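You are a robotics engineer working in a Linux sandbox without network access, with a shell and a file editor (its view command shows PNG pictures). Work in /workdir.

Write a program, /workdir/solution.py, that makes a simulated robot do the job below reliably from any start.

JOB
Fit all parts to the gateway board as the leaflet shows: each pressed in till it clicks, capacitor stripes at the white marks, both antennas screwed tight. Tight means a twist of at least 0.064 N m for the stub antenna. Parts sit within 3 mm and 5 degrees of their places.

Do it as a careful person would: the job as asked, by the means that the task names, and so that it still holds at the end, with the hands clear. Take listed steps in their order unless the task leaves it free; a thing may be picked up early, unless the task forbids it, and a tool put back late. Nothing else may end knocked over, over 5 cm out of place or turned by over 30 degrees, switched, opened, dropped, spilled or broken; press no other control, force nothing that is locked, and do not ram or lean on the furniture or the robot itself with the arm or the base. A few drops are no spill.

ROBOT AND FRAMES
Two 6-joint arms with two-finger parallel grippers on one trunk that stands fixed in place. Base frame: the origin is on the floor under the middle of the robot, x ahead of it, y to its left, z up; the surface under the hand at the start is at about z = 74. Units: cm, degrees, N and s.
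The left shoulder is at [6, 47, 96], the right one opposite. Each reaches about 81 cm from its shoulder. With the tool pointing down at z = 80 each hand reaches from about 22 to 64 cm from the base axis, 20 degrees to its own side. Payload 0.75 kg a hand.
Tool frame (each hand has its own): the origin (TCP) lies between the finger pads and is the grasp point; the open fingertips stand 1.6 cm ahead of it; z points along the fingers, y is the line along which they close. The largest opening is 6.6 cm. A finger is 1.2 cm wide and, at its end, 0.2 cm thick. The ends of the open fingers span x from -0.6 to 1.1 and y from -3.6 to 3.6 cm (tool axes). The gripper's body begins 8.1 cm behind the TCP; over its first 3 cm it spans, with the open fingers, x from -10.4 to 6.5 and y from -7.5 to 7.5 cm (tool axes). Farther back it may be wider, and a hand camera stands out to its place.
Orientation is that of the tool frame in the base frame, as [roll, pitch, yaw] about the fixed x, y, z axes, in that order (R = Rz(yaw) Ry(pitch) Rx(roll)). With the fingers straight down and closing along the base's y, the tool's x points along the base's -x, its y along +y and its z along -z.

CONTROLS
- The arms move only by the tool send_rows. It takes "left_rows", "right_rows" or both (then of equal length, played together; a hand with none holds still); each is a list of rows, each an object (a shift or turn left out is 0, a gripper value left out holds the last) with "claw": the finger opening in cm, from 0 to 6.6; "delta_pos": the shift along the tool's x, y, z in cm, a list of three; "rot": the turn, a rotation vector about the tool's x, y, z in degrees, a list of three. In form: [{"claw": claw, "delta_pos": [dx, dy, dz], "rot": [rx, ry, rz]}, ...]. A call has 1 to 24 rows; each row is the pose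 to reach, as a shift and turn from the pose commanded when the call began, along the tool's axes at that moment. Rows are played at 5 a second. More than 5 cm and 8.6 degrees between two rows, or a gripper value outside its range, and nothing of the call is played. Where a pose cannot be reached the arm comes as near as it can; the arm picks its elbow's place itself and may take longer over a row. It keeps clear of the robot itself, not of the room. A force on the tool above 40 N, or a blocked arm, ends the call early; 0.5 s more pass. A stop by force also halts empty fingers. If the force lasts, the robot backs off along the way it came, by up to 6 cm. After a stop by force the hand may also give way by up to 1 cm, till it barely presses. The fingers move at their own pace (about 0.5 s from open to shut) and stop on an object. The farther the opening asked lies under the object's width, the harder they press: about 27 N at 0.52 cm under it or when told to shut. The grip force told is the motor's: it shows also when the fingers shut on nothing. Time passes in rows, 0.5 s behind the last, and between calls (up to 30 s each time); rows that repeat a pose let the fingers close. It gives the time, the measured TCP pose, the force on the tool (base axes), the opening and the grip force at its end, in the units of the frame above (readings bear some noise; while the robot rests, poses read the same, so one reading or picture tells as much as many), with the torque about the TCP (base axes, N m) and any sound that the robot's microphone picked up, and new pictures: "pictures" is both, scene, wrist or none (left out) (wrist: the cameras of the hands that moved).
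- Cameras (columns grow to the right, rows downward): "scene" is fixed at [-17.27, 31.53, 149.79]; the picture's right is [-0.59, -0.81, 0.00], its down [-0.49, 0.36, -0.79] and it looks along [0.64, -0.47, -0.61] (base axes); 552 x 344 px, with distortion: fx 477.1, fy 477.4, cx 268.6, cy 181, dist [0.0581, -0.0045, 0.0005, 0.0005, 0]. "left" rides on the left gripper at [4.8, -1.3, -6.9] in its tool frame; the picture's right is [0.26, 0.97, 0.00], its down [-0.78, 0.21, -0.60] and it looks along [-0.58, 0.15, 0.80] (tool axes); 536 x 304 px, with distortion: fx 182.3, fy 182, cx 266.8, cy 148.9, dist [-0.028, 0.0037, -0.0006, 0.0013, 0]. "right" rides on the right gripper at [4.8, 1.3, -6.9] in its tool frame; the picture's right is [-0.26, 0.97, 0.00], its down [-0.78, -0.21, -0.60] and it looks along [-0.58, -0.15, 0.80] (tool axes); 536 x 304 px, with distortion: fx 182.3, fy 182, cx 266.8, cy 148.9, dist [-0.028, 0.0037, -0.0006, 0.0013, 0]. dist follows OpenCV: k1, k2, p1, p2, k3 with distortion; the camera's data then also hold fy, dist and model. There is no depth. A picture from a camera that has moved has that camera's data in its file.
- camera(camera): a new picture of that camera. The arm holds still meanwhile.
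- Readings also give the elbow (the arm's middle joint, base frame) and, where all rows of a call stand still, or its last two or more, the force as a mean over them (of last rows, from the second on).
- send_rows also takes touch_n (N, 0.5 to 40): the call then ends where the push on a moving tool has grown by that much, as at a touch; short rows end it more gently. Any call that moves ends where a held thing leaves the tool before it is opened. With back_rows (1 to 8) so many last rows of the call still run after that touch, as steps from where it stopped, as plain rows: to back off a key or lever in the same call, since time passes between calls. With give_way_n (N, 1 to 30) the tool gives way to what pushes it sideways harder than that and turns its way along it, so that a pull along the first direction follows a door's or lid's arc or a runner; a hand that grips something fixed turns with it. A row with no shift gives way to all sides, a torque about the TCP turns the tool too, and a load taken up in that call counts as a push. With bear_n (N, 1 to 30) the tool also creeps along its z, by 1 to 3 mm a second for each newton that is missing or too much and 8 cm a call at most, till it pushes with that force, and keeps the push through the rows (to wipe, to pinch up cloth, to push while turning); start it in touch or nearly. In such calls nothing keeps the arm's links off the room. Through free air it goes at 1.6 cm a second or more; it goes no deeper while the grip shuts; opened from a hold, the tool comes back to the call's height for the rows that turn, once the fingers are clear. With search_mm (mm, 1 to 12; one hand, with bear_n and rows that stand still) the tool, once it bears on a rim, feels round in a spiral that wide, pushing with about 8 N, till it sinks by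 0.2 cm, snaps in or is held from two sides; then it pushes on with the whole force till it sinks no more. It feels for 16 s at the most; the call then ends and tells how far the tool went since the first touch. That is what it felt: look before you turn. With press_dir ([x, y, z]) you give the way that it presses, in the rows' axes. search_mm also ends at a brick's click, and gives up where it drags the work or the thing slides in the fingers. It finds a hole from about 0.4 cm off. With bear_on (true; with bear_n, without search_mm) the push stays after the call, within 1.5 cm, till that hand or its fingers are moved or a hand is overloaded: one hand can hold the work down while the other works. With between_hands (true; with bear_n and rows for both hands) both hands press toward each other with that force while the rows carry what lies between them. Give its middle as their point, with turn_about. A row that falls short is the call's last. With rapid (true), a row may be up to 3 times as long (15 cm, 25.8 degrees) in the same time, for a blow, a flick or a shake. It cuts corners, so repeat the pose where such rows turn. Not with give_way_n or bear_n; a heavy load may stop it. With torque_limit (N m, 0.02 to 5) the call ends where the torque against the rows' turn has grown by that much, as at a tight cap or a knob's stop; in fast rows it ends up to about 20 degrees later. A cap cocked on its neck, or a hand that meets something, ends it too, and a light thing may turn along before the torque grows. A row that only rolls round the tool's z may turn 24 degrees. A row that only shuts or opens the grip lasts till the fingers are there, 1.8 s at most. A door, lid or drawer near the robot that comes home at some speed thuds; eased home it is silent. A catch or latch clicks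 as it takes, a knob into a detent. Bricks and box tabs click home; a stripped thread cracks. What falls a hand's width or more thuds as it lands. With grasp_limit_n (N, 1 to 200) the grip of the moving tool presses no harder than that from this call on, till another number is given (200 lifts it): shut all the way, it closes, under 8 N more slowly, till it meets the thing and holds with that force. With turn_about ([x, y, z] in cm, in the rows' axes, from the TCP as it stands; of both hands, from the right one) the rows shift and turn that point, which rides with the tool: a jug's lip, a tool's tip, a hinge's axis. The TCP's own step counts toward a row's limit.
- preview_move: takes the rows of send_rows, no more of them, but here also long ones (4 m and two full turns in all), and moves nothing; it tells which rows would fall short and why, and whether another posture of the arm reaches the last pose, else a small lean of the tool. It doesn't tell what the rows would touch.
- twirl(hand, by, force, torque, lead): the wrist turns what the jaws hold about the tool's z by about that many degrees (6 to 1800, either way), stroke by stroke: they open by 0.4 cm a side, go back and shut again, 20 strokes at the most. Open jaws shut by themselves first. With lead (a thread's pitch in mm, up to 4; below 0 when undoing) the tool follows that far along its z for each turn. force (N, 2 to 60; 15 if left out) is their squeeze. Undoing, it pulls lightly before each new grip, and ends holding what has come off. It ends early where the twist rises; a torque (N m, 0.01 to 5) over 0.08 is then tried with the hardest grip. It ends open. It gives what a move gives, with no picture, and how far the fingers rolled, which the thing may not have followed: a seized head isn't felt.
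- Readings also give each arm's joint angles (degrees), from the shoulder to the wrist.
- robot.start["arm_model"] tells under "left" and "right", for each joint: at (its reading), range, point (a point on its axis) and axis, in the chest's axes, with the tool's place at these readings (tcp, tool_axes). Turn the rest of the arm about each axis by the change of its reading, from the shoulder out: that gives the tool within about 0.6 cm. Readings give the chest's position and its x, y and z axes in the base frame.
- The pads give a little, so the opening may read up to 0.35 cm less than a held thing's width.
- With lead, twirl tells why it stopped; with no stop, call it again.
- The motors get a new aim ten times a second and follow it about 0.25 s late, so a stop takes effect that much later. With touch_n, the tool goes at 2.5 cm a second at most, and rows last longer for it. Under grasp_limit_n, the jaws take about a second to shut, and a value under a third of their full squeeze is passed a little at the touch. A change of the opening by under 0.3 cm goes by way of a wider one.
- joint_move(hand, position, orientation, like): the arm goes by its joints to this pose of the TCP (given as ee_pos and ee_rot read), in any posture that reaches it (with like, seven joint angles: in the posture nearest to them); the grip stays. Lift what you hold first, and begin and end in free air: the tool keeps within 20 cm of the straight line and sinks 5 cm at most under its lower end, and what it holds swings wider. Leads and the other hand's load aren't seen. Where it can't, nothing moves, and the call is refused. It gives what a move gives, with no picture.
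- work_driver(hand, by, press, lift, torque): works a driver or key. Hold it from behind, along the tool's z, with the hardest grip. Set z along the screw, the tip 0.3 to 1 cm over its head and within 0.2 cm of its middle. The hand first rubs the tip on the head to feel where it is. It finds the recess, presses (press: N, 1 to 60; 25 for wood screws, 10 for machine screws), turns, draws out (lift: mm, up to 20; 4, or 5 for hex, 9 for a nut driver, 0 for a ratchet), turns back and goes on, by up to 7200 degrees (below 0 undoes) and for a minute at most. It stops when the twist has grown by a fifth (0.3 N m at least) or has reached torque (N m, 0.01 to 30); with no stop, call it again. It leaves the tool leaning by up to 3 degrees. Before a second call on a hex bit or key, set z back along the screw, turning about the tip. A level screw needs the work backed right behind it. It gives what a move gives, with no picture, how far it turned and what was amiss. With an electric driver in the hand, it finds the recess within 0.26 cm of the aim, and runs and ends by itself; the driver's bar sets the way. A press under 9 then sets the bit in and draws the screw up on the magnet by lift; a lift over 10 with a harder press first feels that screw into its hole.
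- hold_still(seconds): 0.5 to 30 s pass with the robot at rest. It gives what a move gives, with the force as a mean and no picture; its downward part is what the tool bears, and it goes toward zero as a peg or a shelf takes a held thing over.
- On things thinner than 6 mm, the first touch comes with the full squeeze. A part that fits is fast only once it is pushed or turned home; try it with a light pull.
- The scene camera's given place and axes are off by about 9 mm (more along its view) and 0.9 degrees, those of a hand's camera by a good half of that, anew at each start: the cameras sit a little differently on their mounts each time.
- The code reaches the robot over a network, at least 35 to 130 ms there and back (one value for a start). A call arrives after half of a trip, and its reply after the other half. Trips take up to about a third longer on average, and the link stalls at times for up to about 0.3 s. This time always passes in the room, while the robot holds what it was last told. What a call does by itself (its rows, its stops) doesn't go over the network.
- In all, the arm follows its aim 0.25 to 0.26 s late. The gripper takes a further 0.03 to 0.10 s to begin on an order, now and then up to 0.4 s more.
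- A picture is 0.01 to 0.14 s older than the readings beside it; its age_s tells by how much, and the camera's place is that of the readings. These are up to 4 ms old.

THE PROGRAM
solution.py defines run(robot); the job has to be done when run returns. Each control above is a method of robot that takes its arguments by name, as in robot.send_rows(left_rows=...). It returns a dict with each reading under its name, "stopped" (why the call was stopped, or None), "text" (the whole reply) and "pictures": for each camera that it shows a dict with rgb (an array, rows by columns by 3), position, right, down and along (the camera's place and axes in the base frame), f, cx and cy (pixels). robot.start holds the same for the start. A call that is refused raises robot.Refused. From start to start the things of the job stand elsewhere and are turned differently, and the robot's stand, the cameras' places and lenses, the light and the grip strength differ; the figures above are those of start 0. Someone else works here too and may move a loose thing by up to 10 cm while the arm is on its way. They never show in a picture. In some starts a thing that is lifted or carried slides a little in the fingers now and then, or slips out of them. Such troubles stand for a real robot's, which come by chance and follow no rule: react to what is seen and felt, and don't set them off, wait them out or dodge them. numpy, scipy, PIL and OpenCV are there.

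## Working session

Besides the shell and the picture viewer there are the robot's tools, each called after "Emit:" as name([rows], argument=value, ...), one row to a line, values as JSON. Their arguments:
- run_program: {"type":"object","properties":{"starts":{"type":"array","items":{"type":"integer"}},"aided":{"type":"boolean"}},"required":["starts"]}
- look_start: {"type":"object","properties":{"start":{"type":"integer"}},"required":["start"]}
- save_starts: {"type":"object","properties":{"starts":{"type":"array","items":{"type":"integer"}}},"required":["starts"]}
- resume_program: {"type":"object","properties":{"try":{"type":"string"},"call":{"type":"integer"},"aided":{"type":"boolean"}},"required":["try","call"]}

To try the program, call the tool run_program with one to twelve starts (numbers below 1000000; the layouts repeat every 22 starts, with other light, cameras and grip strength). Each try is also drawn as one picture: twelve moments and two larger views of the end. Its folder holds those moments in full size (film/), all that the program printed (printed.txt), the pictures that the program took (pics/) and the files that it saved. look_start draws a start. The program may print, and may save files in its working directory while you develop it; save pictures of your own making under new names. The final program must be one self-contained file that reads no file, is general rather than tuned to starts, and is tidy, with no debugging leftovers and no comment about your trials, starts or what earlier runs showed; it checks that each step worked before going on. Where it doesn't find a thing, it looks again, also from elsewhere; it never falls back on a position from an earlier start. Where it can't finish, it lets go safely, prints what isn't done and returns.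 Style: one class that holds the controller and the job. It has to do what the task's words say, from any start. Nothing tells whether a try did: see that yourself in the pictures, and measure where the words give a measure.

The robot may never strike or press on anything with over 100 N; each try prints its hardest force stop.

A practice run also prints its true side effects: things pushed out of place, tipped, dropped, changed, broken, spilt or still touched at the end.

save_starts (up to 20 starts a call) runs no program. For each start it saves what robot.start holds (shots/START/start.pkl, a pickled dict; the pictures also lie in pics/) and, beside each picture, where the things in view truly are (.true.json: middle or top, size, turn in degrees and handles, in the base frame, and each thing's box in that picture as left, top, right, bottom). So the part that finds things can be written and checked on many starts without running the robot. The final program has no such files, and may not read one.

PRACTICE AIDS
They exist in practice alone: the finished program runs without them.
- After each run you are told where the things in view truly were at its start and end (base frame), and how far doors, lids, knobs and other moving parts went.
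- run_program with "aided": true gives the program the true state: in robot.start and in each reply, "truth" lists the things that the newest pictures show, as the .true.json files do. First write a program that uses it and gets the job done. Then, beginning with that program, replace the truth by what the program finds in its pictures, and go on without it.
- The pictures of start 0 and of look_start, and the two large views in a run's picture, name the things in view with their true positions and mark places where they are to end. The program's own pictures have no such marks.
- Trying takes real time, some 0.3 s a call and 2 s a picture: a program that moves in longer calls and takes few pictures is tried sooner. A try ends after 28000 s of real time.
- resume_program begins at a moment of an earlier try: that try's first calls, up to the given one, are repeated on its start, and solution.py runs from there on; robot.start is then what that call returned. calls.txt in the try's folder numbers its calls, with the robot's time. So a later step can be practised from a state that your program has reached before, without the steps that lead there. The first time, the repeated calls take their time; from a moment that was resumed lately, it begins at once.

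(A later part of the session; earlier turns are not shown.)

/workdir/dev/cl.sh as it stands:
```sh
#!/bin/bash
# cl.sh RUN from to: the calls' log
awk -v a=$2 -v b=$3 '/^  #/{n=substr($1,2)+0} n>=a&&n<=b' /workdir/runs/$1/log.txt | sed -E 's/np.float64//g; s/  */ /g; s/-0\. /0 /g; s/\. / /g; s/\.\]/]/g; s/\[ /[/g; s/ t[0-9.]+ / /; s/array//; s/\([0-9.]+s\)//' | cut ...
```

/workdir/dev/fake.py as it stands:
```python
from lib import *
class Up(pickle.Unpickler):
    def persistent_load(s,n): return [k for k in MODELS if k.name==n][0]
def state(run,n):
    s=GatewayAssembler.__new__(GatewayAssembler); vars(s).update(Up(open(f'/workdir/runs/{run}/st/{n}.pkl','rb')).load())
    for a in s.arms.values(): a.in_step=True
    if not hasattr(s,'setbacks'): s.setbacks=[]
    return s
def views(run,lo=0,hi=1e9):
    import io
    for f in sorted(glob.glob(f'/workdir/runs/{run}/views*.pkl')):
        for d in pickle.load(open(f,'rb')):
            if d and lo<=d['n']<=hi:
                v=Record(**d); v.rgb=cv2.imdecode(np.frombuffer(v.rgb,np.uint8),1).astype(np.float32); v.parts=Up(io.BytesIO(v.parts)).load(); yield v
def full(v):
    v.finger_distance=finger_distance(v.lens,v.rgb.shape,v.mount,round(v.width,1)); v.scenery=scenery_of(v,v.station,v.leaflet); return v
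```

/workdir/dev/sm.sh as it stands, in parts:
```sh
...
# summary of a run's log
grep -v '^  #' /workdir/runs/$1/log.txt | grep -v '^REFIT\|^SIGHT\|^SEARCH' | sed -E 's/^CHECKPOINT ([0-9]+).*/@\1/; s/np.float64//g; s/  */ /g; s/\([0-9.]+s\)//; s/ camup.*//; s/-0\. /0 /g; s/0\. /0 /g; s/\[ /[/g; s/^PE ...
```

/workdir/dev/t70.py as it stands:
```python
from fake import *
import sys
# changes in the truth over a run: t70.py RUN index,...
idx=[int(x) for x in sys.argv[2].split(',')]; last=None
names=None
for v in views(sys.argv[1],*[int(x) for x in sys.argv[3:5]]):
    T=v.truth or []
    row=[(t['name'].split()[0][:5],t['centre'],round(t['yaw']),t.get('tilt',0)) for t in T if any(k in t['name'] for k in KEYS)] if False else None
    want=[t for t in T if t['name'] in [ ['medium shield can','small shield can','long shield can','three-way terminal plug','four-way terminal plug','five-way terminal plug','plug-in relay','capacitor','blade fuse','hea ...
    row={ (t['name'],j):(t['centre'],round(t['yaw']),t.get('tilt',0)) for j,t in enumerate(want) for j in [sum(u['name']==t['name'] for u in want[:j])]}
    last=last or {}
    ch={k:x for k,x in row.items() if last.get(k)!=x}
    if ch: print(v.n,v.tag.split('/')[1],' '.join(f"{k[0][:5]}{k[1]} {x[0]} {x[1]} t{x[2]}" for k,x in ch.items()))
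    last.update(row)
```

```bash
cd /workdir; sed -n 203,246p runs/018_start3/log.txt | sed -E 's/np.float64//g; s/  */ /g; s/-0\. /0 /g; s/\. / /g; s/\.\]/]/g; s/\[ /[/g; s/ t[0-9.]+ / /; s/array//; s/\([0-9.]+s\)//' | cut -c1-170; echo;  sed -n 66,125p runs/018_start4/log.txt | sed -E 's/np.float64//g; s/  */ /g; s/-0\. /0 /g; s/\. / /g; s/\.\]/]/g; s/\[ /[/g; s/ t[0-9.]+ / /; s/array//; s/\([0-9.]+s\)//' | cut -c1-170
```

```text
 #147 travel/go_over r [-15.47 -9.37 1.94] z [0.56 -0.46 -0.69] F [1 1 4] w 6.56 0.0 
 #148 rest/pick r [-15.52 -9.39 1.91] z [0.56 -0.47 -0.69] F [-1 -1 1] w 3.55 0.0 
 #149 creep/pick r [-15.53 -9.64 0.37] z [0.56 -0.47 -0.68] F [-1 1 2] w 3.55 0.1 
 #150 creep/line_up r [-15.41 -9.52 0.39] z [0.57 -0.46 -0.68] F [2 2 -1] w 3.55 0.2 
 #151 creep/pick r [-15.57 -9.76 -0.49] z [0.56 -0.47 -0.68] F [-2 2 6] w 3.54 0.1 
 #152 rest/pick r [-15.56 -9.77 -0.52] z [0.56 -0.47 -0.68] F [-2 -3 2] w 2.03 29.9 
 #153 lift/pick r* [-13.16 -10.67 1.1 ] rv [99.9 -69.9 -119.7] F [-1 -2 -6] w 2.03 29.8 
REFIT ((0.07), (0.59), ([0.07, -0.03, 0.08, -0.17, 0.36, 0.1 ])) taken
 #154 travel/go_over r* [-5.02 3.65 6.75] rv [49.4 -32.5 -61.9] F [-4 -8 2] w 2.03 30.6 
 #155 travel/go_over r* [0.09 11.87 1.17] rv [-0.2 0.2 0.1] F [-7 -11 4] w 2.03 29.9 
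REFIT ((0.46), (0.47), ([0.01, 0 , -0.02, -0.11, 0.08, -0.03])) 
SIGHT_SOCKET seat [-0.01 11.96 -0.53] fix [-0.01 0.06 -0.03 -0.09 0.03 -0.01] part-seat [0.1 -0.08 1.7 -0.13 0.2 0.07] 
 #156 creep/insert r* [0.09 12.02 0.46] rv [0.2 0.4 0.1] F [-3 -5 4] w 2.03 29.6 
REFIT ((0.45), (0.45), ([0.01, 0 , 0 , 0.02, 0.04, 0.07])) 
SIGHT_SOCKET seat [0 11.97 -0.55] fix [0 0.07 -0.05 -0.06 0.11 -0.06] part-seat [0.09 0.05 1.01 0.28 0.28 0.19] 
 #157 creep/line_up r* [0.05 12 0.47] rv [0.2 0.6 0 ] F [-2 -2 1] w 2.03 29.8 
 #158 creep/feel_in r* [0.18 11.93 -0.42] rv [0.4 0.4 -0.1] F [-6 -10 5] w 2.03 29.3 
FEEL_IN capacitor True off [0.18 -0.04 0.14 0.44 0.26 0 ] depth 0.55 
 #159 creep/press_home r* [0.26 12.03 -0.41] rv [0.4 0.2 0 ] F [-7 -12 5] w 2.03 30.2 
 #160 bear/press_home r* [0.29 12.05 -0.44] rv [0.1 -0.1 0.2] F [-2 -2 10] w 2.03 29.8 
 #161 bear/press_home r* [0.33 12.06 -0.45] rv [-0.2 -0.3 0.5] F [-2 -3 16] w 2.03 30.7 
 #162 bear/press_home r* [0.34 12.06 -0.46] rv [-0.9 -0.7 0.8] F [-5 -6 21] w 2.03 30.0 
 #163 bear/press_home r* [0.37 12.06 -0.48] rv [-1.4 -1.1 1.2] F [2 5 24] w 2.03 30.2 
 #164 bear/press_home r* [0.38 12.06 -0.49] rv [-2.1 -1.4 1.7] F [-3 -2 29] w 2.03 29.9 
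 #165 bear/press_home r* [0.44 12.05 -0.57] rv [-2.7 -1.9 2.3] F [0 1 32] w 2.03 29.4 
 #166 rest/press_home r* [0.52 12.07 -0.47] rv [-2.9 -2.2 2.7] F [2 5 1] w 2.03 30.1 
PRESS_HOME capacitor False off [0.52 0.09 0.08 -2.82 -2.33 2.79] 
 #167 rest/insert r* [0.54 12.1 -0.47] rv [-2.8 -2.3 2.8] F [0 -1 0] w 2.03 29.9 
 #168 lift/insert r* [0.5 12.09 0.64] rv [-3.1 -2.1 2.7] F [6 11 -7] w 2.03 30.4 
REFIT ((0.2), (0.48), ([0.01, 0.01, 0.04, 0.66, 1.87, 0.31])) taken
SIGHT_SOCKET seat [0.01 11.95 -0.53] fix [0.01 0.05 -0.03 -0.12 0.05 -0.06] part-seat [0.44 0.17 1.2 -2.26 -0.25 3.09] 
 #169 creep/insert r* [0.08 11.92 0.55] rv [-0.4 -0.4 -0.1] F [-4 -7 2] w 2.03 29.9 
REFIT ((0.45), (0.46), ([0 , 0 , -0.01, -0.1 , 0.2 , 0.05])) 
SIGHT_SOCKET seat [0 11.95 -0.51] fix [0 0.05 -0.01 -0.08 0.06 0 ] part-seat [0.08 -0.03 1.06 -0.35 -0.5 -0.13] 
 #170 creep/line_up r* [-0.02 11.95 0.48] rv [-0.2 -0.1 -0.3] F [-4 -5 -0] w 2.03 29.3 
 #171 creep/feel_in r* [0.01 11.95 -0.33] rv [-0.2 -0.1 -0.1] F [-6 -10 6] w 2.03 29.9 
FEEL_IN capacitor True off [0.01 0.01 0.17 -0.13 -0.19 -0.15] depth 0.55 
 #172 creep/press_home r* [0.07 11.96 -0.38] rv [-0.2 -0.3 -0.2] F [-3 -5 4] w 2.03 30.1 
 #173 bear/press_home r* [0.07 11.96 -0.57] rv [-0.3 -0.4 0 ] F [0 2 8] w 2.03 29.8 
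 #174 bear/press_home r* [0.1 11.98 -0.98] rv [-0.5 -0.5 0.6] F [0 0 12] w 2.03 29.8 heard: snap
 #175 rest/press_home r* [0.09 11.97 -0.94] rv [-0.4 -0.4 0.3] F [-9 -14 3] w 2.03 29.7 
PRESS_HOME capacitor True off [0.1 0.02 -0.44 -0.35 -0.43 0.26] 
 #176 rest/let_go r [-0.82 12.75 1.87] z [0.64 -0.37 -0.68] F [-6 -11 2] w 3.59 0.1 
 #177 lift/let_go r [-0.82 12.77 5.01] z [0.64 -0.37 -0.68] F [7 13 -6] w 3.59 0.1 

 #62 lift/pick r* [8.24 -21.26 0.73] rv [-0.2 -0.5 -4.4] F [-1 0 -6] w 2.03 26.6 
REFIT ((0.7), (0.82), ([-0.07, 0.08, -0.17, -0.48, 0.06, 0 ])) taken
 #63 travel/go_over r* [-0.19 12.13 1.29] rv [0.2 0 0.3] F [-2 0 4] w 2.03 26.1 
REFIT ((0.6), (0.61), ([-0.01, 0.01, -0.03, -0.09, -0.19, -0.01])) 
SIGHT_SOCKET seat [0.05 11.91 -0.52] fix [0.05 0.01 -0.02 -0.2 -0.14 0.02] part-seat [-0.24 0.22 1.81 0.39 0.12 0.27] 
 #64 creep/insert r* [0.07 11.92 0.4 ] rv [-0.5 -0.6 -0.1] F [-5 -4 3] w 2.03 26.5 
REFIT ((0.57), (0.57), ([0.01, 0 , 0 , -0.01, -0.21, 0 ])) 
SIGHT_SOCKET seat [0.03 11.94 -0.51] fix [0.03 0.04 -0.01 -0.26 -0.21 0.06] part-seat [0.03 -0.02 0.91 -0.21 -0.37 -0.13] 
 #65 creep/feel_in r* [0.03 11.85 -0.3 ] rv [-0.6 -0.3 0.1] F [-10 -6 5] w 2.03 26.9 
FEEL_IN capacitor True off [0 -0.09 0.21 -0.38 -0.07 0.05] depth 0.55 
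 #66 creep/press_home r* [0.05 11.86 -0.31] rv [-0.6 -0.3 0.2] F [-12 -8 6] w 2.03 26.6 
 #67 bear/press_home r* [0.07 11.86 -0.33] rv [-0.6 -0.4 0.2] F [8 5 12] w 2.03 26.2 
 #68 bear/press_home r* [0.09 11.86 -0.34] rv [-0.4 -0.5 0.2] F [8 5 17] w 2.03 27.0 
 #69 bear/press_home r* [0.1 11.85 -0.35] rv [-0.4 -0.6 0.1] F [1 1 22] w 2.03 26.5 
 #70 bear/press_home r* [0.08 11.86 -0.41] rv [-0.4 -0.6 0.1] F [-1 0 25] w 2.03 26.9 
 #71 bear/press_home r* [0.07 11.84 -0.55] rv [-0.4 -0.8 0.2] F [2 1 29] w 2.03 26.8 
 #72 bear/press_home r* [0.02 11.82 -1 ] rv [-0.4 -0.8 0.1] F [-4 -2 30] w 2.11 27.4 
 #73 rest/press_home r* [-0.04 11.85 -1.05] rv [-0.3 -0.7 0.1] F [6 4 1] w 2.06 27.0 
PRESS_HOME capacitor False off [-0.07 -0.08 -0.54 -0.05 -0.49 0.09] 
 #74 rest/insert r* [0.01 11.91 -1.03] rv [-0.1 -0.8 0.1] F [3 3 1] w 2.06 26.4 
 #75 lift/insert r* [-0.1 11.92 0.82] rv [-0.2 -0.4 0.1] F [0 0 -5] w 2.06 26.6 
REFIT ((0.07), (0.19), ([-0.05, 0.02, 0.07, -0.37, -0.5 , 0 ])) taken
SIGHT_SOCKET seat [0.05 11.94 -0.53] fix [0.05 0.05 -0.03 -0.2 -0.19 0.09] part-seat [-0.19 -0.01 1.42 -0.39 -0.68 0.05] 
 #76 creep/insert r* [0 12 0.37] rv [-0.1 -0.2 0.2] F [-14 -9 1] w 2.06 26.6 
REFIT ((0.17), (0.36), ([-0.09, 0.08, 0.12, 0.61, 0.66, 0.01])) taken
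SIGHT_SOCKET seat [0.04 11.92 -0.53] fix [0.04 0.02 -0.03 -0.17 -0.17 0.08] part-seat [-0.15 0.18 1.02 0.66 0.61 0.09] 
 #77 creep/line_up r* [0.19 11.96 0.56] rv [0.1 -0.3 -0.1] F [5 2 -0] w 2.06 26.6 
 #78 creep/line_up r* [0.11 11.9 0.56] rv [0 -0.1 0 ] F [2 1 -1] w 2.06 27.0 
 #79 creep/feel_in r* [0.14 11.91 -0.38] rv [0.1 -0.3 0.1] F [3 0 3] w 2.06 26.7 
FEEL_IN capacitor True off [0.1 -0.01 0.16 0.27 -0.11 0.03] depth 0.55 
 #80 creep/press_home r* [0 11.86 -0.73] rv [-0.1 0.2 0.1] F [-12 -8 2] w 2.06 26.2 
 #81 bear/press_home r* [0.04 11.88 -0.86] rv [0 0.1 0.1] F [-4 -4 8] w 2.06 26.7 
 #82 bear/press_home r* [0.02 11.85 -0.88] rv [0 0.1 0 ] F [0 0 17] w 2.06 26.6 
 #83 bear/press_home r* [0.03 11.85 -0.89] rv [0.1 0.1 0 ] F [8 5 21] w 2.06 26.6 
 #84 bear/press_home r* [0.04 11.86 -0.94] rv [0 0 -0] F [-5 -3 25] w 2.06 26.9 
 #85 bear/press_home r* [0.02 11.83 -1.16] rv [0.1 -0.1 0 ] F [-2 -1 30] w 2.07 26.8 
 #86 bear/press_home r* [0.01 11.81 -1.34] rv [0 -0.2 0.1] F [6 5 33] w 2.07 26.5 
 #87 rest/press_home r* [-0.02 11.84 -1.3 ] rv [0 -0.2 0.1] F [-2 -1 2] w 2.06 26.5 
PRESS_HOME capacitor False off [-0.05 -0.08 -0.76 0.21 0.02 -0.02] 
 #88 rest/insert r* [-0.02 11.91 -1.29] rv [0.2 -0.1 0.1] F [-1 0 -1] w 2.06 27.0 
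 #89 lift/insert r* [-0.01 11.85 0.96] rv [0 -0.1 0.1] F [0 0 -6] w 2.06 26.5 
REFIT ((0.1), (0.16), ([-0.04, 0 , 0.02, 0.01, 0.09, -0.01])) 
SIGHT_SOCKET seat [0.06 11.94 -0.53] fix [0.06 0.04 -0.03 -0.18 -0.21 0.03] part-seat [-0.07 -0.09 1.48 0.16 0.13 0.04] 
 #90 creep/insert r* [0.16 11.97 0.48] rv [0.3 -0.4 0 ] F [-4 -2 3] w 2.06 27.0 
REFIT ((0.1), (0.28), ([-0.12, 0.09, 0.08, 0.28, 0.25, 0 ])) taken
SIGHT_SOCKET seat [0.03 11.92 -0.54] fix [0.03 0.02 -0.04 -0.19 -0.17 0.05] part-seat [0 0.15 1.1 0.76 0.05 0 ] 
 #91 creep/line_up r* [0.03 11.94 0.55] rv [0.1 -0.1 0.1] F [3 2 -1] w 2.06 27.0 
 #92 creep/feel_in r* [0.07 11.97 -0.44] rv [0.2 0 0 ] F [-9 -7 2] w 2.06 27.0 
FEEL_IN capacitor True off [0.04 0.05 0.1 0.34 0.15 -0.05] depth 0.55 
 #93 creep/press_home r* [-0.03 11.97 -0.5 ] rv [0.2 0.2 -0.1] F [-4 -2 -1] w 2.06 27.1 
 #94 bear/press_home r* [-0.25 11.8 -1.24] rv [-0.2 0.7 -0.1] F [4 2 7] w 2.06 26.5 
 #95 bear/press_home r* [-0.25 11.78 -1.25] rv [-0.2 0.7 -0.1] F [1 0 17] w 2.06 26.6 
 #96 bear/press_home r* [-0.24 11.79 -1.26] rv [-0.2 0.7 -0.1] F [7 5 23] w 2.06 27.3 
 #97 bear/press_home r* [-0.21 11.78 -1.28] rv [-0.1 0.6 -0.1] F [4 2 27] w 2.06 27.1 
 #98 bear/press_home r* [-0.21 11.77 -1.32] rv [-0.2 0.5 -0.1] F [10 7 32] w 2.06 26.9 
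 #99 bear/press_home r* [-0.19 11.76 -1.36] rv [-0.2 0.4 0 ] F [8 5 35] w 2.06 26.7 
 #100 rest/press_home r* [-0.24 11.82 -1.3 ] rv [-0.2 0.5 0 ] F [-4 -2 -1] w 2.06 27.0 
PRESS_HOME capacitor False off [-0.27 -0.11 -0.76 0.02 0.64 -0.09] 
 #101 rest/insert r* [-0.18 11.85 -1.32] rv [0 0.3 0 ] F [2 2 -1] w 2.06 26.2 
 #102 lift/insert r* [-0.16 11.84 1.05] rv [-0.1 0.3 0 ] F [3 2 -6] w 2.06 26.7 
```

```bash
cd /workdir/dev; python t70.py 018_start3 7 130 180; echo; python t70.py 018_start4 7 50 110; python t70.py 018_start4 7 215 260
```

```text
130 look_from capac0 [79.7, -37.8, 75.1] -124 t90 capac1 [57.3, -39.6, 75.7] -29 t95
139 pick capac1 [56.4, -39.2, 78.3] -29 t95
140 go_over capac1 [32.8, -30.4, 76.4] 60 t91
143 let_go capac1 [32.8, -30.2, 75.1] 61 t90
153 pick capac1 [33.0, -29.7, 77.8] 61 t90
155 go_over capac1 [48.1, -8.1, 80.0] -89 t1
156 insert capac1 [48.1, -8.0, 79.3] -89 t1
167 insert capac1 [48.4, -7.8, 78.4] -86 t3
168 insert capac1 [48.4, -7.8, 79.5] -86 t3
169 insert capac1 [48.0, -8.1, 79.3] -89 t2
177 let_go capac1 [48.0, -8.0, 77.9] -90 t1

50 look_from capac0 [61.4, -51.3, 76.5] -94 t0 capac1 [53.0, -46.9, 75.1] 92 t90
62 pick capac0 [61.2, -51.3, 79.2] -94 t0
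63 go_over capac0 [52.9, -18.0, 80.0] -89 t1
64 insert capac0 [53.2, -18.2, 79.1] -90 t0
74 insert capac0 [53.1, -18.3, 78.4] -89 t1
75 insert capac0 [53.0, -18.3, 80.2] -89 t1
76 insert capac0 [53.2, -18.2, 79.7] -89 t1
88 insert capac0 [53.3, -18.4, 78.4] -89 t1
89 insert capac0 [53.2, -18.4, 80.6] -89 t1
90 insert capac0 [53.4, -18.3, 80.1] -89 t1
101 insert capac0 [53.2, -18.5, 78.4] -89 t0
102 insert capac0 [53.2, -18.5, 80.8] -89 t0
106 go_over capac0 [29.7, -30.5, 78.0] 10 t1
109 let_go capac0 [31.7, -29.9, 75.1] -119 t90
216 look_from capac0 [35.7, -26.7, 75.1] 10 t90 capac1 [29.7, -33.5, 75.1] -99 t90
223 pick capac0 [36.3, -26.5, 77.9] 11 t90
225 go_over capac0 [52.9, -18.0, 80.2] -84 t1
226 insert capac0 [53.0, -18.0, 79.2] -84 t2
239 let_go capac0 [53.0, -18.1, 77.8] -90 t0
247 pick capac1 [29.8, -32.9, 78.2] -99 t90
249 go_over capac1 [29.6, -30.5, 76.3] -4 t88
252 let_go capac1 [29.6, -30.3, 75.1] -9 t90
```

```bash
cd /workdir/dev; python - <<'E'
from fake import *
seen=set()
for run in ('018_start3','018_start4','021_start2','021_start0'):
  for v in views(run,0,300):
    for t in v.truth or []:
        if t['name'] not in seen:
            seen.add(t['name']); print({k:x for k,x in t.items() if k not in('box',)})
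E
cd ..; grep -n "capacitor" runs/021_start2/log.txt | cut -c1-200 | sed -n 2,30p
```

```text
{'name': 'medium shield can', 'centre': [51.9, 5.4, 75.1], 'size': [3.7, 2.9, 1.2], 'yaw': 94.0, 'tilt': 0, 'foot_top_z': [74.5, 75.7]}
{'name': 'small shield can', 'centre': [60.4, -38.8, 74.9], 'size': [2.7, 2.7, 1.2], 'yaw': -29.0, 'tilt': 12, 'foot_top_z': [74.0, 75.7]}
{'name': 'long shield can', 'centre': [66.0, -17.8, 74.6], 'size': [4.9, 2.5, 1.2], 'yaw': -95.0, 'tilt': 0, 'foot_top_z': [74.0, 75.2]}
{'name': 'heat sink', 'centre': [34.2, 23.5, 75.0], 'size': [4.4, 2.6, 2.0], 'yaw': -5.0, 'tilt': 0, 'foot_top_z': [74.0, 76.0]}
{'name': 'blade fuse', 'centre': [32.0, -23.7, 74.2], 'size': [0.6, 1.9, 1.9], 'yaw': -51.0, 'tilt': 87, 'foot_top_z': [73.9, 74.6]}
{'name': 'three-way terminal plug', 'centre': [52.8, -44.1, 75.7], 'size': [2.3, 1.4, 2.5], 'yaw': 15.0, 'tilt': 0, 'foot_top_z': [74.5, 77.0]}
{'name': 'four-way terminal plug', 'centre': [61.8, 7.3, 74.7], 'size': [3.0, 1.4, 2.5], 'yaw': 88.0, 'tilt': 90, 'foot_top_z': [74.0, 75.3]}
{'name': 'plug-in relay', 'centre': [48.4, 13.6, 76.2], 'size': [1.6, 2.4, 3.4], 'yaw': -74.0, 'tilt': 0, 'foot_top_z': [74.5, 77.9]}
{'name': 'capacitor', 'centre': [72.4, -38.0, 75.1], 'size': [2.2, 2.2, 3.6], 'yaw': -68.0, 'tilt': 90, 'foot_top_z': [73.6, 76.6]}
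{'name': 'radio card', 'centre': [46.0, -49.5, 75.1], 'size': [3.4, 1.2, 3.5], 'yaw': -125.0, 'tilt': 90, 'foot_top_z': [74.5, 75.7]}
{'name': 'stub antenna', 'centre': [43.5, 1.3, 77.4], 'size': [1.4, 1.4, 5.8], 'yaw': -90.0, 'tilt': 0, 'foot_top_z': [74.5, 80.3]}
{'name': 'five-way terminal plug', 'centre': [40.5, -58.2, 75.7], 'size': [3.8, 1.4, 2.5], 'yaw': 162.0, 'tilt': 0, 'foot_top_z': [74.5, 77.0]}
1597:CHECKPOINT 1176 capacitor [ 57.6 -61.2  75.5] up[ 0.   -1.   -0.01] m0.83 t2109 cpu 231
1601:PERCEIVE capacitor [ 57.6 -61.2  75.5] up[ 0.01 -1.    0.  ] m1.02 ex (0.9s)
1602:CHECKPOINT 1179 capacitor [ 57.6 -61.2  75.5] up[ 0.01 -1.    0.  ] m1.02 ex t2116 cpu 232
1603:PLAN capacitor [ 57.6 -61.2  75.5] up[ 0.01 -1.    0.  ] m1.02 ex -> right None more1 slant 14>15 w2.18+1.4 tip[-0.06  0.23  2.1 ] y[-0.97 -0.26  0.  ] camup -0.0>0.0 (3.2s)
1618:CHECKPOINT 1191 capacitor [ 51.7 -53.   75.5] up[ 0.98 -0.19 -0.  ] m0.73 t2145 cpu 236
1622:PERCEIVE capacitor [ 51.7 -53.   75.5] up[ 0.96 -0.28  0.  ] m1.00 ex (1.1s)
1623:CHECKPOINT 1194 capacitor [ 51.7 -53.   75.5] up[ 0.96 -0.28  0.  ] m1.00 ex t2153 cpu 238
1624:PLAN capacitor [ 51.7 -53.   75.5] up[ 0.96 -0.28  0.  ] m1.00 ex -> right None more1 slant 14>0 w2.17+1.4 tip[-0.21  0.12  2.46] y[-0.5  -0.87  0.  ] camup -0.0>0.0 (2.4s)
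1634:TROUBLE the capacitor does not sit in the hand as planned
1643:CHECKPOINT 1209 capacitor [ 32.6 -21.1  75.1] up[-0.  1. -0.] m1.00 t2180 cpu 241
1647:PERCEIVE capacitor [ 33.  -21.8  75. ] up[ 0.55 -0.83  0.  ] m1.01 ex; purple radio card [29.3 16.5 75.7] up[-0.  0. -1.] m0.19 (1.1s)
1648:CHECKPOINT 1212 capacitor [ 33.  -21.8  75. ] up[ 0.55 -0.83  0.  ] m1.01 ex t2187 cpu 242
1649:PLAN capacitor [ 33.  -21.8  75. ] up[ 0.55 -0.83  0.  ] m1.01 ex -> right C1 more0 slant 46>45 w2.15+1.4 tip[-0.08  0.08  1.74] y[0.71 0.71 0.  ] camup -0.7>0.7 (0.5s)
1714:FEEL_IN capacitor False off [-0.11 -0.05  0.52  0.59  0.78 -0.05] depth 0.60 (0.3s)
1765:FEEL_IN capacitor False off [-0.04 -0.18  0.51 -0.25 -0.08 -0.55] depth 0.60 (0.3s)
1820:FEEL_IN capacitor False off [ 0.12  0.07  0.46 -0.75  0.05 -0.26] depth 0.60 (0.3s)
1822:TROUBLE the capacitor does not go into C1
1830:CHECKPOINT 1374 capacitor [ 32.5 -30.3  75.1] up[ 0.5  -0.87  0.  ] m1.02 t2355 cpu 246
1834:PERCEIVE capacitor [ 33.3 -30.4  75. ] up[ 0.97 -0.26 -0.  ] m1.14 ex (0.8s)
1835:CHECKPOINT 1377 capacitor [ 33.3 -30.4  75. ] up[ 0.97 -0.26 -0.  ] m1.14 ex t2364 cpu 247
1836:PLAN capacitor [ 33.3 -30.4  75. ] up[ 0.97 -0.26 -0.  ] m1.14 ex -> right None more1 slant 0>15 w2.18+1.4 tip[-0.23  0.06  2.1 ] y[-0.26 -0.97  0.  ] camup 0.0>-0.0 (1.7s)
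1853:CHECKPOINT 1391 capacitor [ 32.4 -30.9  75.1] up[ 0.86 -0.5   0.  ] m1.14 t2388 cpu 250
1856:PERCEIVE capacitor [ 31.4 -30.5  75. ] up[0.97 0.25 0.01] m1.07 (0.4s)
1857:CHECKPOINT 1393 capacitor [ 32.5 -21.7  75.1] up[ 0.5  -0.87 -0.  ] m1.01 t2394 cpu 250
1860:PERCEIVE capacitor [ 32.7 -21.7  75. ] up[ 0.43 -0.9   0.  ] m0.97 ex; purple radio card [30.4 11.  75.8] up[ 0.  0. -1.] m0.16 (0.9s)
1861:CHECKPOINT 1395 capacitor [ 32.7 -21.7  75. ] up[ 0.43 -0.9   0.  ] m0.97 ex t2401 cpu 251
1862:PLAN capacitor [ 32.7 -21.7  75. ] up[ 0.43 -0.9   0.  ] m0.97 ex -> right None more1 slant 4>0 w2.17+1.4 tip[-0.12  0.21  2.1 ] y[-0.87 -0.5   0.  ] camup -0.0>0.0 (1.7s)
1875:CHECKPOINT 1405 capacitor [ 32.6 -21.8  75.1] up[ 0.5  -0.87 -0.  ] m0.97 t2417 cpu 254
1879:PERCEIVE capacitor [ 32.5 -21.9  75. ] up[ 0.36 -0.93  0.  ] m1.03 ex (0.8s)
```

```bash
cd /workdir/dev; cat t71.py; cat t72.py; python - <<'E'
from fake import *
for v in views('021_start2',1212,1400): print(v.n,v.tag[:30],end='; ')
E
```

```text
from fake import *
import sys
# zoom on a socket: t71.py SOCKET RUN:ns
ims=[]; name=sys.argv[1]; body=FIXTURES[list(SOCKETS).index(name)]
for arg in sys.argv[2:]:
  run,ns=arg.split(':'); ns=[int(x) for x in ns.split(',')]
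  for v in views(run,min(ns),max(ns)):
    if v.n in ns:
        T=inverse(v.camera)@v.station; c=apply(T,body.vertices.mean(0)+0.7*EZ); u=project(v.lens,c); h=int(3.0*182/c[2]); o=np.maximum(u.astype(int)-h,0); sc=480/(2*h)
        im=big(v.rgb[o[1]:o[1]+2*h,o[0]:o[0]+2*h]**.75*4,sc)
        dots(im,project(v.lens,apply(T,body.vertices)),sc,(255,0,0),2,o)
        for p in v.parts:
            if p.state=='held':
                for b in p.kind.bulk: dots(im,project(v.lens,apply(inverse(v.camera)@v.tool@p.in_hand,b.vertices)),sc,(0,0,255),2,o)
        cv2.putText(im,f'{run[-2:]} {v.n}',(4,16),0,.5,(255,0,255),2); ims.append(im)
show(ims,4)
from fake import *
import sys
# best oblique views on sockets
V=[v for run,hi in [('021_start0',350),('021_start5',750),('021_start2',300),('021_start12',320)] for v in views(run,30,hi) if v.station is not None and not setattr(v,'run',run)]
ims=[]
for name in sys.argv[1:]:
  body=FIXTURES[list(SOCKETS).index(name)]; C=[]
  for v in V:
    if any(p.state=='seated' and p.socket==name for p in v.parts): continue
    T=inverse(v.camera)@v.station; c=apply(T,body.vertices.mean(0))
    if np.linalg.norm(c)>17: continue
    if not hasattr(v,'finger_distance'): v.finger_distance=finger_distance(v.lens,v.rgb.shape,v.mount,round(v.width,1))
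    if not shows(v,apply(v.station,body.vertices),4).all() or any(p.state=='held' for p in v.parts) and np.linalg.norm(v.tool[:3,3]-apply(v.station,body.vertices.mean(0)))<6: continue
    d=inverse(T)[:3,3]-body.vertices.mean(0); C.append((np.degrees(np.arctan2(d[1],d[0])),slant(-unit(d)),np.linalg.norm(d),v.run,v,T,c))
  for k in range(5):
    if not C: ims.append(np.zeros((360,360,3),np.uint8)); continue
    a,sl,d,run,v,T,c=max(C,key=lambda x:min(x[1],60)-5*x[2]); C=[x for x in C if abs(wrapped(x[0]-a))>35 or abs(x[1]-sl)>25]
    u=project(v.lens,c); h=int(2.4*182/c[2]); o=np.maximum(u.astype(int)-h,0); sc=360/(2*h)
    im=big(v.rgb[o[1]:o[1]+2*h,o[0]:o[0]+2*h]**.7*5.2,sc); dots(im,project(v.lens,apply(T,body.vertices)),sc,(255,0,0),1.5,o)
    cv2.putText(im,f'{name} {run[-2:]} {v.n} az{a:.0f} s{sl:.0f} d{d:.0f}',(4,16),0,.5,(255,0,255),2); ims.append(im)
show(ims,5)
1212 travel/look_from/examine/advan; 1214 travel/go_over/pick/advance; 1221 lift/pick/advance/attempt; 1222 travel/go_over/insert/advance; 1223 creep/insert/advance/attempt; 1272 lift/insert/advance/attempt; 1273 creep/insert/advance/attempt; 1318 lift/insert/advance/attempt; 1319 creep/insert/advance/attempt; 1368 lift/insert/advance/attempt; 1371 travel/go_over/lay_down/put_as; 1374 lift/let_go/lay_down/put_aside; 1376 rest/look_from/examine/advance; 1377 travel/look_from/examine/advan; 1378 travel/go_over/pick/advance; 1386 lift/pick/advance/attempt; 1388 travel/go_over/lay_down/advanc; 1391 lift/let_go/lay_down/advance; 1393 rest/look_from/examine/advance; 1394 travel/look_from/examine/advan; 1395 travel/look_from/examine/advan; 1396 travel/go_over/pick/advance; 
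```

```bash
cd /workdir/dev; python t72.py C1 C2; cp ../v/a.png ../v/c1.png; python t71.py C1 021_start2:1222,1223,1272,1273,1318,1319,1368; cp ../v/a.png ../v/c2.png
```

```text
(no output)
```

View /workdir/v/c1.png

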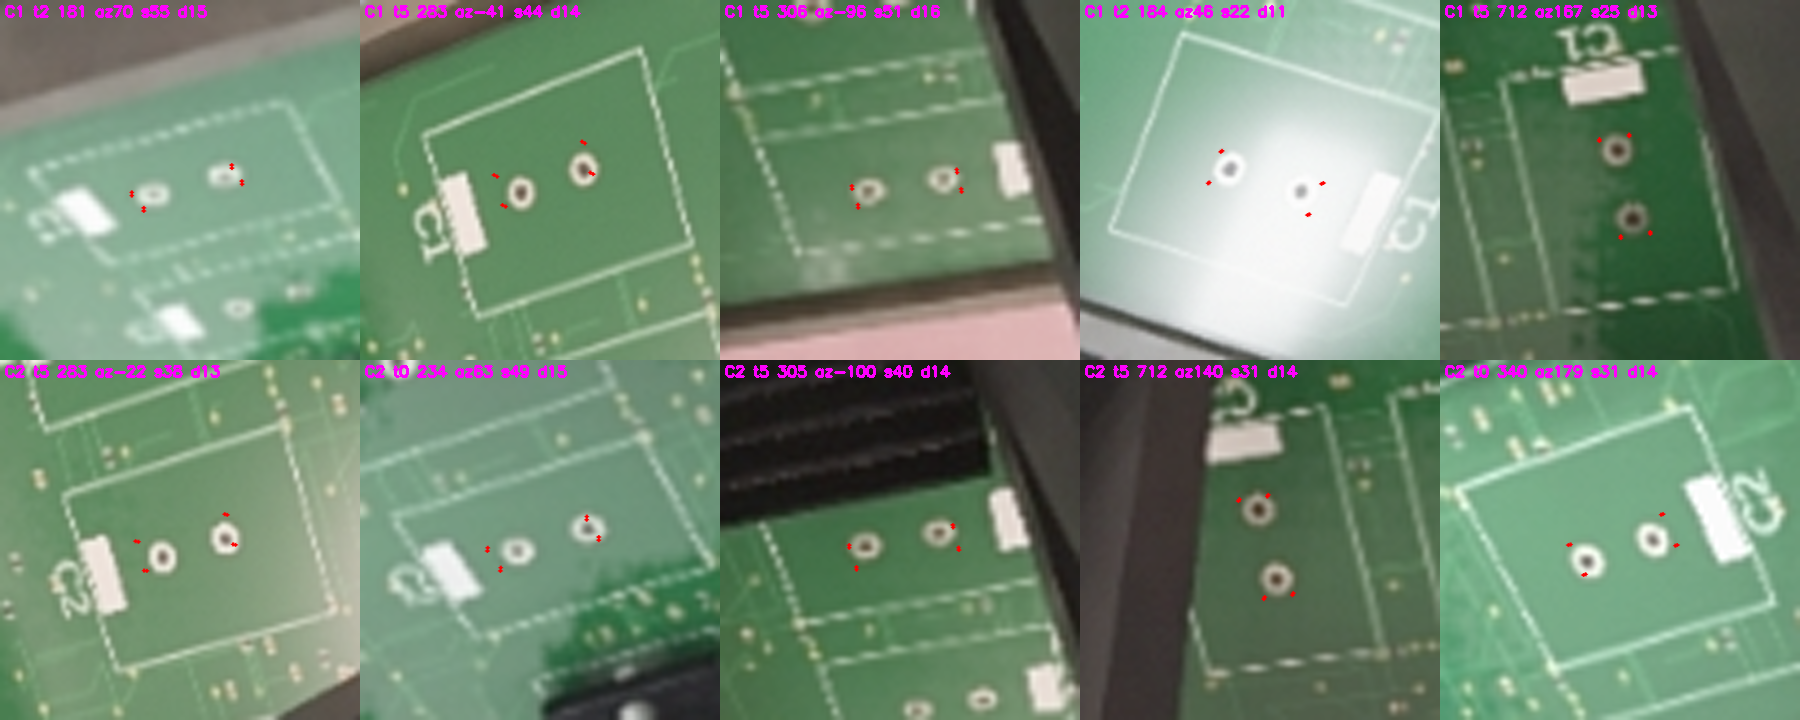

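View /workdir/v/c2.png

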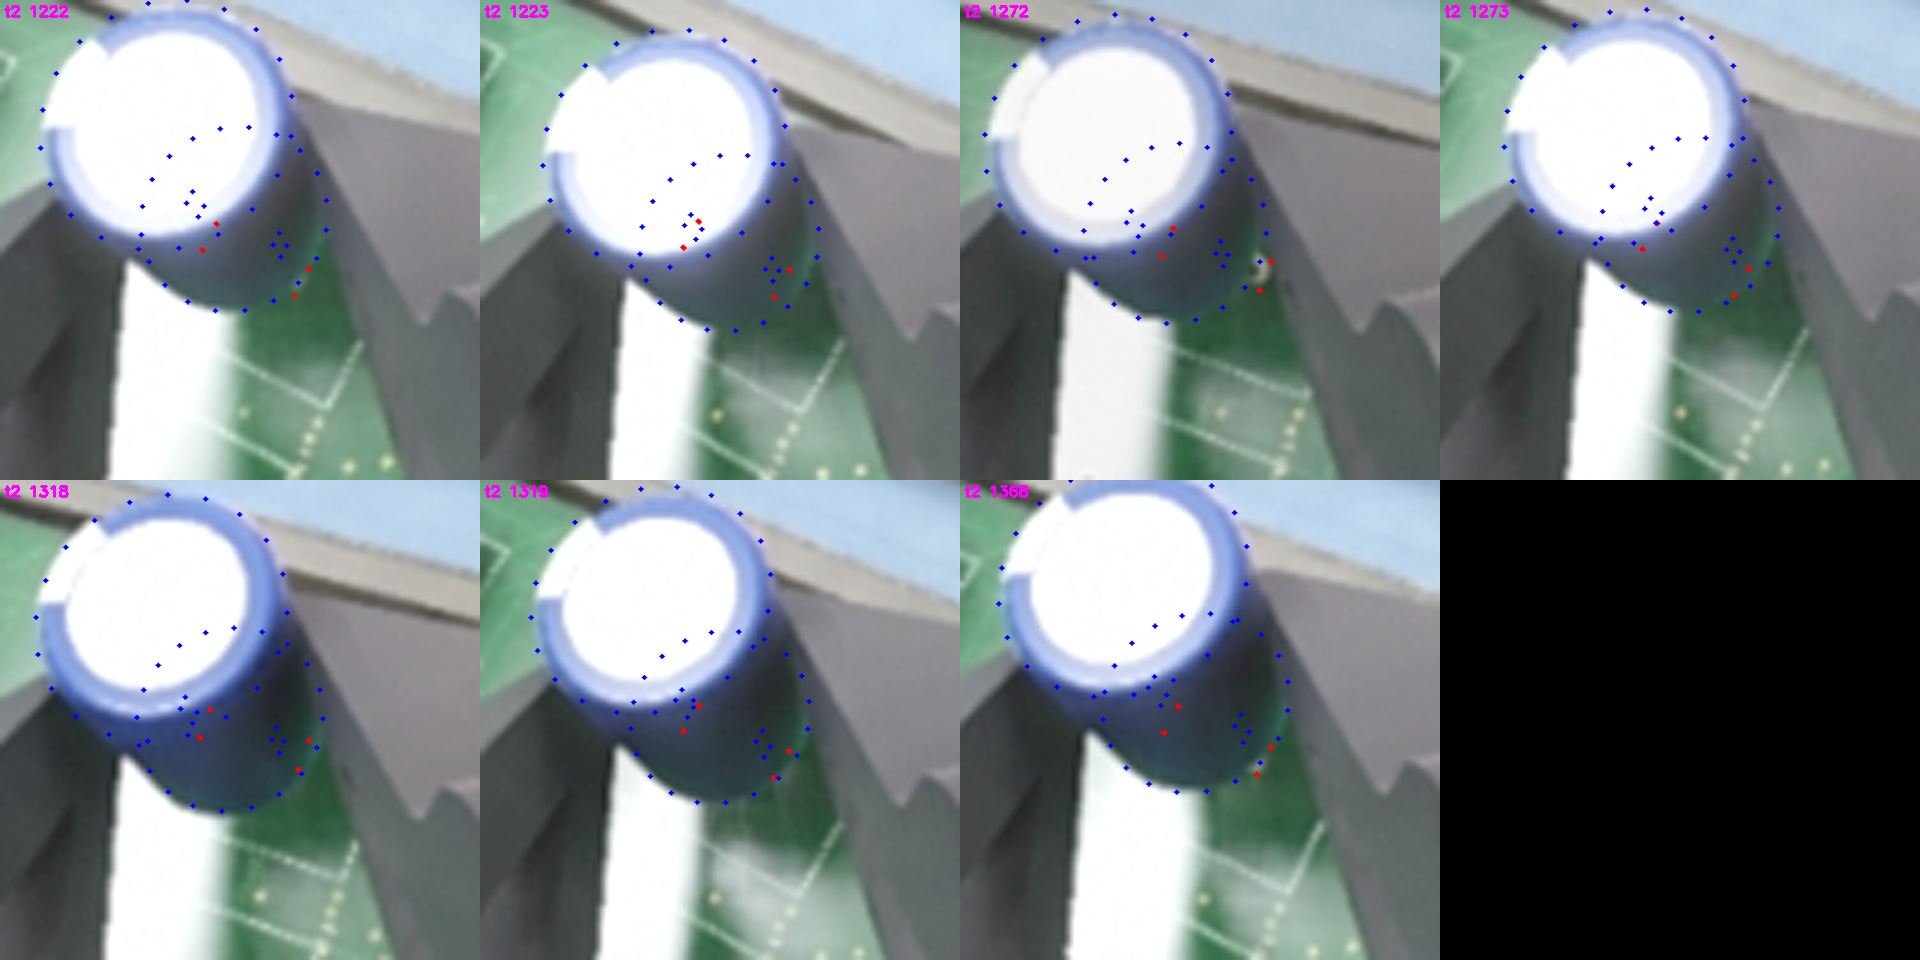

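```bash
cd /workdir; dev/cl.sh 018_start4 225 240 150; dev/cl.sh 021_start2 1222 1272 130 | grep -v "line_up"
```

```text
 #225 travel/go_over r* [-0.05 12.02 1.42] rv [0.1 0.3 0 ] F [-14 -13 3] w 2.05 26.6 
REFIT ((0.34), (0.36), ([0.02, 0 , -0.05, 0.29, -0.11, 0.03])) 
SIGHT_SOCKET seat [0.02 11.94 -0.52] fix [0.02 0.04 -0.02 -0.02 -0.01 0.11] part-seat [-0.07 0.08 1.94 0.1 0.34 -0.12] 
 #226 creep/insert r* [0.02 11.97 0.46] rv [0 0 -0.2] F [-3 -3 4] w 2.05 26.1 
REFIT ((0.33), (0.34), ([0.02, 0 , -0.05, 0.22, -0.1 , -0.01])) 
SIGHT_SOCKET seat [0.02 11.93 -0.5 ] fix [0.02 0.03 0 -0.05 0.02 0.04] part-seat [0 0.04 0.96 0.1 -0.03 -0.2 ] 
 #227 creep/feel_in r* [0.04 11.99 -0.19] rv [0.1 0 0 ] F [-8 -9 4] w 2.05 26.2 
 #228 bear/feel_in r* [0.05 11.95 -0.21] rv [-0.1 -0.1 0 ] F [-4 -5 6] w 2.05 25.4 
 #229 bear/feel_in r* [0.05 11.95 -0.22] rv [-0.5 -0.4 0.2] F [-3 -5 7] w 2.05 25.6 
 #230 bear/feel_in r* [0.03 11.97 -0.25] rv [-0.8 -0.5 0.4] F [0 -2 8] w 2.05 26.4 
FEEL_IN capacitor True off [0.01 0.04 0.25 -0.78 -0.54 0.4 ] depth 0.55 
 #231 creep/press_home r* [0.06 11.99 -0.25] rv [-0.9 -0.6 0.4] F [-14 -15 7] w 2.05 26.1 
 #232 bear/press_home r* [0.09 12 -0.26] rv [-0.8 -0.7 0.4] F [-4 -4 9] w 2.05 26.0 
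 #233 bear/press_home r* [0.08 11.96 -0.39] rv [-1.1 -1 0.6] F [6 9 13] w 2.05 26.1 
 #234 bear/press_home r* [0.08 11.95 -0.43] rv [-1.5 -1.3 1.1] F [9 10 18] w 2.05 26.4 
 #235 bear/press_home r* [0.04 11.93 -0.67] rv [-2.1 -1.5 1.4] F [8 9 20] w 2.06 26.7 
 #236 bear/press_home r* [0.09 11.74 -1.09] rv [-2.8 -1.6 1.9] F [7 9 24] w 2.06 26.5 heard: snap
 #237 rest/press_home r* [0.07 11.77 -1.08] rv [-2.9 -1.6 2 ] F [0 0 0] w 2.06 26.6 
PRESS_HOME capacitor True off [0.05 -0.16 -0.58 -2.83 -1.67 1.94] 
 #238 rest/let_go r [-0.66 12.97 1.54] z [0.4 -0.63 -0.67] F [-3 -4 -0] w 3.54 0.1 
 #239 lift/let_go r [-0.71 12.89 4.78] z [0.4 -0.63 -0.67] F [14 15 -6] w 3.54 0.0 
CHECKPOINT 239 capacitor [29.7 -33.3 75 ] up[0.39 -0.92 0 ] m0.55 ex cpu 134
PLAN capacitor [29.7 -33.3 75 ] up[0.39 -0.92 0 ] m0.55 ex -> right None more1 slant 7>0 w2.19+1.4 tip[-0.12 0.21 2.08] y[-0.87 -0.5 0 ] camup 0.0>0.0
 #240 rest/pick r [-0.79 12.89 4.79] z [0.39 -0.63 -0.67] F [-7 -8 0] w 6.56 0.2 
 #1222 travel/go_over r* [-0.02 12.01 1.11] rv [-0.2 0.1 0.1] F [-11 -4 3] w 2.01 28.6 stops so far: 3, the hardest at 44 N
REFIT -0.08 [-0.01 0 -0.02 -1.75 -0.87 1.8 ] 0.6921832522058042
SIGHT_SOCKET seat [0 11.92 -0.6 ] fix [0 0.02 -0.05 0.01 -0.18 0 ] part-seat [0 0.04 1.72 -0.9 -0.27 -2.39] 
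 #1223 creep/insert r* [0.1 11.9 0.4] rv [-0.4 -0.3 -0.2] F [-13 -5 4] w 2.01 29.2 stops so far: 3, the hardest at 44 N
REFIT -0.16 [0 0 0 6.49 -0.23 -6.2 ] 0.6583212810361367
SIGHT_SOCKET seat [0.01 11.9 -0.58] fix [0.01 0 -0.03 -0.01 -0.02 0.08] part-seat [0.1 0 0.98 -0.58 -0.41 8.69] 
 #1225 touch_down/feel_in r* [0.21 11.91 0.09] rv [-2.7 -0.8 1.1] F [-9 -4 7] w 2.01 28.6 stops so far: 3, the hardest at 44 N
 #1226 bear/feel_in r* [0.2 11.91 0.07] rv [-2.6 -0.7 1.1] F [-1 -1 8] w 2.01 28.6 stops so far: 3, the hardest at 44 N
 #1227 bear/feel_in r* [0.15 11.92 -0.06] rv [-2.6 -0.6 1.1] F [-1 -1 11] w 2.01 28.8 stops so far: 3, the hardest at 44 N
 #1228 creep/feel_in r* [0.02 11.93 0.22] rv [-0.2 -0.1 -0.1] F [14 5 -6] w 2.01 28.1 stops so far: 3, the hardest at 44 N
 #1231 touch_down/feel_in r* [-0.16 11.87 -0.05] rv [-0.2 0.7 0.5] F [-11 -4 6] w 2.01 28.9 stops so far: 3, the hardest at 44 N
 #1232 bear/feel_in r* [-0.16 11.87 -0.05] rv [-0.1 0.7 0.3] F [-3 -1 8] w 2.01 28.5 stops so far: 3, the hardest at 44 N
 #1233 bear/feel_in r* [-0.17 11.89 -0.05] rv [0 0.9 0.2] F [2 -1 10] w 2.01 29.1 stops so far: 3, the hardest at 44 N
 #1234 creep/feel_in r* [-0.08 11.85 0.02] rv [-0.5 0.2 0.2] F [16 5 -8] w 2.01 28.0 stops so far: 3, the hardest at 44 N
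 #1239 touch_down/feel_in r* [-0.04 11.87 0.06] rv [-0.4 0.1 0.4] F [-11 -3 8] w 2.01 28.5 stops so far: 3, the hardest at 44 N
 #1240 bear/feel_in r* [-0.05 11.87 0.07] rv [-0.3 0.2 0.3] F [-8 -2 8] w 2.01 28.6 stops so far: 3, the hardest at 44 N
 #1241 bear/feel_in r* [-0.08 11.84 -0.08] rv [-0.3 0.3 0.3] F [1 -2 10] w 2.01 27.8 stops so far: 3, the hardest at 44 N
 #1242 creep/feel_in r* [-0.07 11.88 0.01] rv [-0.6 0.4 0.3] F [7 3 -8] w 2.01 29.1 stops so far: 3, the hardest at 44 N
 #1247 touch_down/feel_in r* [-0.03 11.9 0.02] rv [-0.7 0.1 0.5] F [-9 -4 7] w 2.01 28.8 stops so far: 3, the hardest at 44 N
 #1248 bear/feel_in r* [-0.02 11.91 0.02] rv [-0.5 0.2 0.4] F [-1 -1 7] w 2.01 28.8 stops so far: 3, the hardest at 44 N
 #1249 bear/feel_in r* [-0.01 11.89 -0.06] rv [-0.5 0.3 0.2] F [2 0 11] w 2.01 28.8 stops so far: 3, the hardest at 44 N
 #1250 creep/feel_in r* [-0.02 11.89 -0.05] rv [-0.8 0.4 0.4] F [4 1 -6] w 2.01 28.5 stops so far: 3, the hardest at 44 N
 #1255 touch_down/feel_in r* [-0.01 11.91 -0.04] rv [-0.6 0.2 0.7] F [-11 -4 8] w 2.01 29.0 stops so far: 3, the hardest at 44 N
 #1256 bear/feel_in r* [0 11.89 -0.05] rv [-0.5 0.4 0.6] F [-8 -3 9] w 2.01 28.8 stops so far: 3, the hardest at 44 N
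 #1257 bear/feel_in r* [-0.01 11.91 -0.06] rv [-0.5 0.5 0.7] F [1 -1 12] w 2.01 28.9 stops so far: 3, the hardest at 44 N
 #1258 creep/feel_in r* [-0.01 11.9 -0.06] rv [-0.4 0.3 0.1] F [15 3 -8] w 2.01 28.6 stops so far: 3, the hardest at 44 N
 #1263 touch_down/feel_in r* [0 11.91 -0.03] rv [-0.3 0.2 0.1] F [-12 -6 7] w 2.01 28.5 stops so far: 3, the hardest at 44 N
 #1264 bear/feel_in r* [0 11.91 -0.04] rv [0 0.6 0.2] F [-11 -4 10] w 2.01 28.2 stops so far: 3, the hardest at 44 N
 #1265 bear/feel_in r* [-0.01 11.91 -0.05] rv [0 0.7 0.1] F [0 -2 12] w 2.01 28.6 stops so far: 3, the hardest at 44 N
 #1266 creep/feel_in r* [-0.01 11.9 -0.04] rv [0.1 0.3 0.1] F [15 4 -9] w 2.01 29.3 stops so far: 3, the hardest at 44 N
 #1269 touch_down/feel_in r* [-0.09 11.92 0.04] rv [0.5 0.5 0.3] F [-9 -3 8] w 2.01 28.7 stops so far: 3, the hardest at 44 N
 #1270 bear/feel_in r* [-0.1 11.91 0.04] rv [0.5 0.7 0.3] F [1 -1 7] w 2.01 28.1 stops so far: 3, the hardest at 44 N
 #1271 bear/feel_in r* [-0.11 11.86 -0.06] rv [0.6 0.8 0 ] F [1 -1 10] w 2.01 28.8 stops so far: 3, the hardest at 44 N
FEEL_IN capacitor False off [-0.11 -0.05 0.52 0.59 0.78 -0.05] depth 0.60 
 #1272 lift/insert r* [-0.25 11.77 0.82] rv [0.3 1.2 0.1] F [7 3 -6] w 2.01 28.3 stops so far: 3, the hardest at 44 N
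REFIT -0.05 [-0.02 0 0.04 -5.22 -0.65 5 ] 0.6600931510766452
SIGHT_SOCKET seat [0 11.93 -0.59] fix [0 0.03 -0.04 -0.02 0.07 -0.06] part-seat [-0.25 -0.18 1.37 -0.35 0.86 -7.05] 
```

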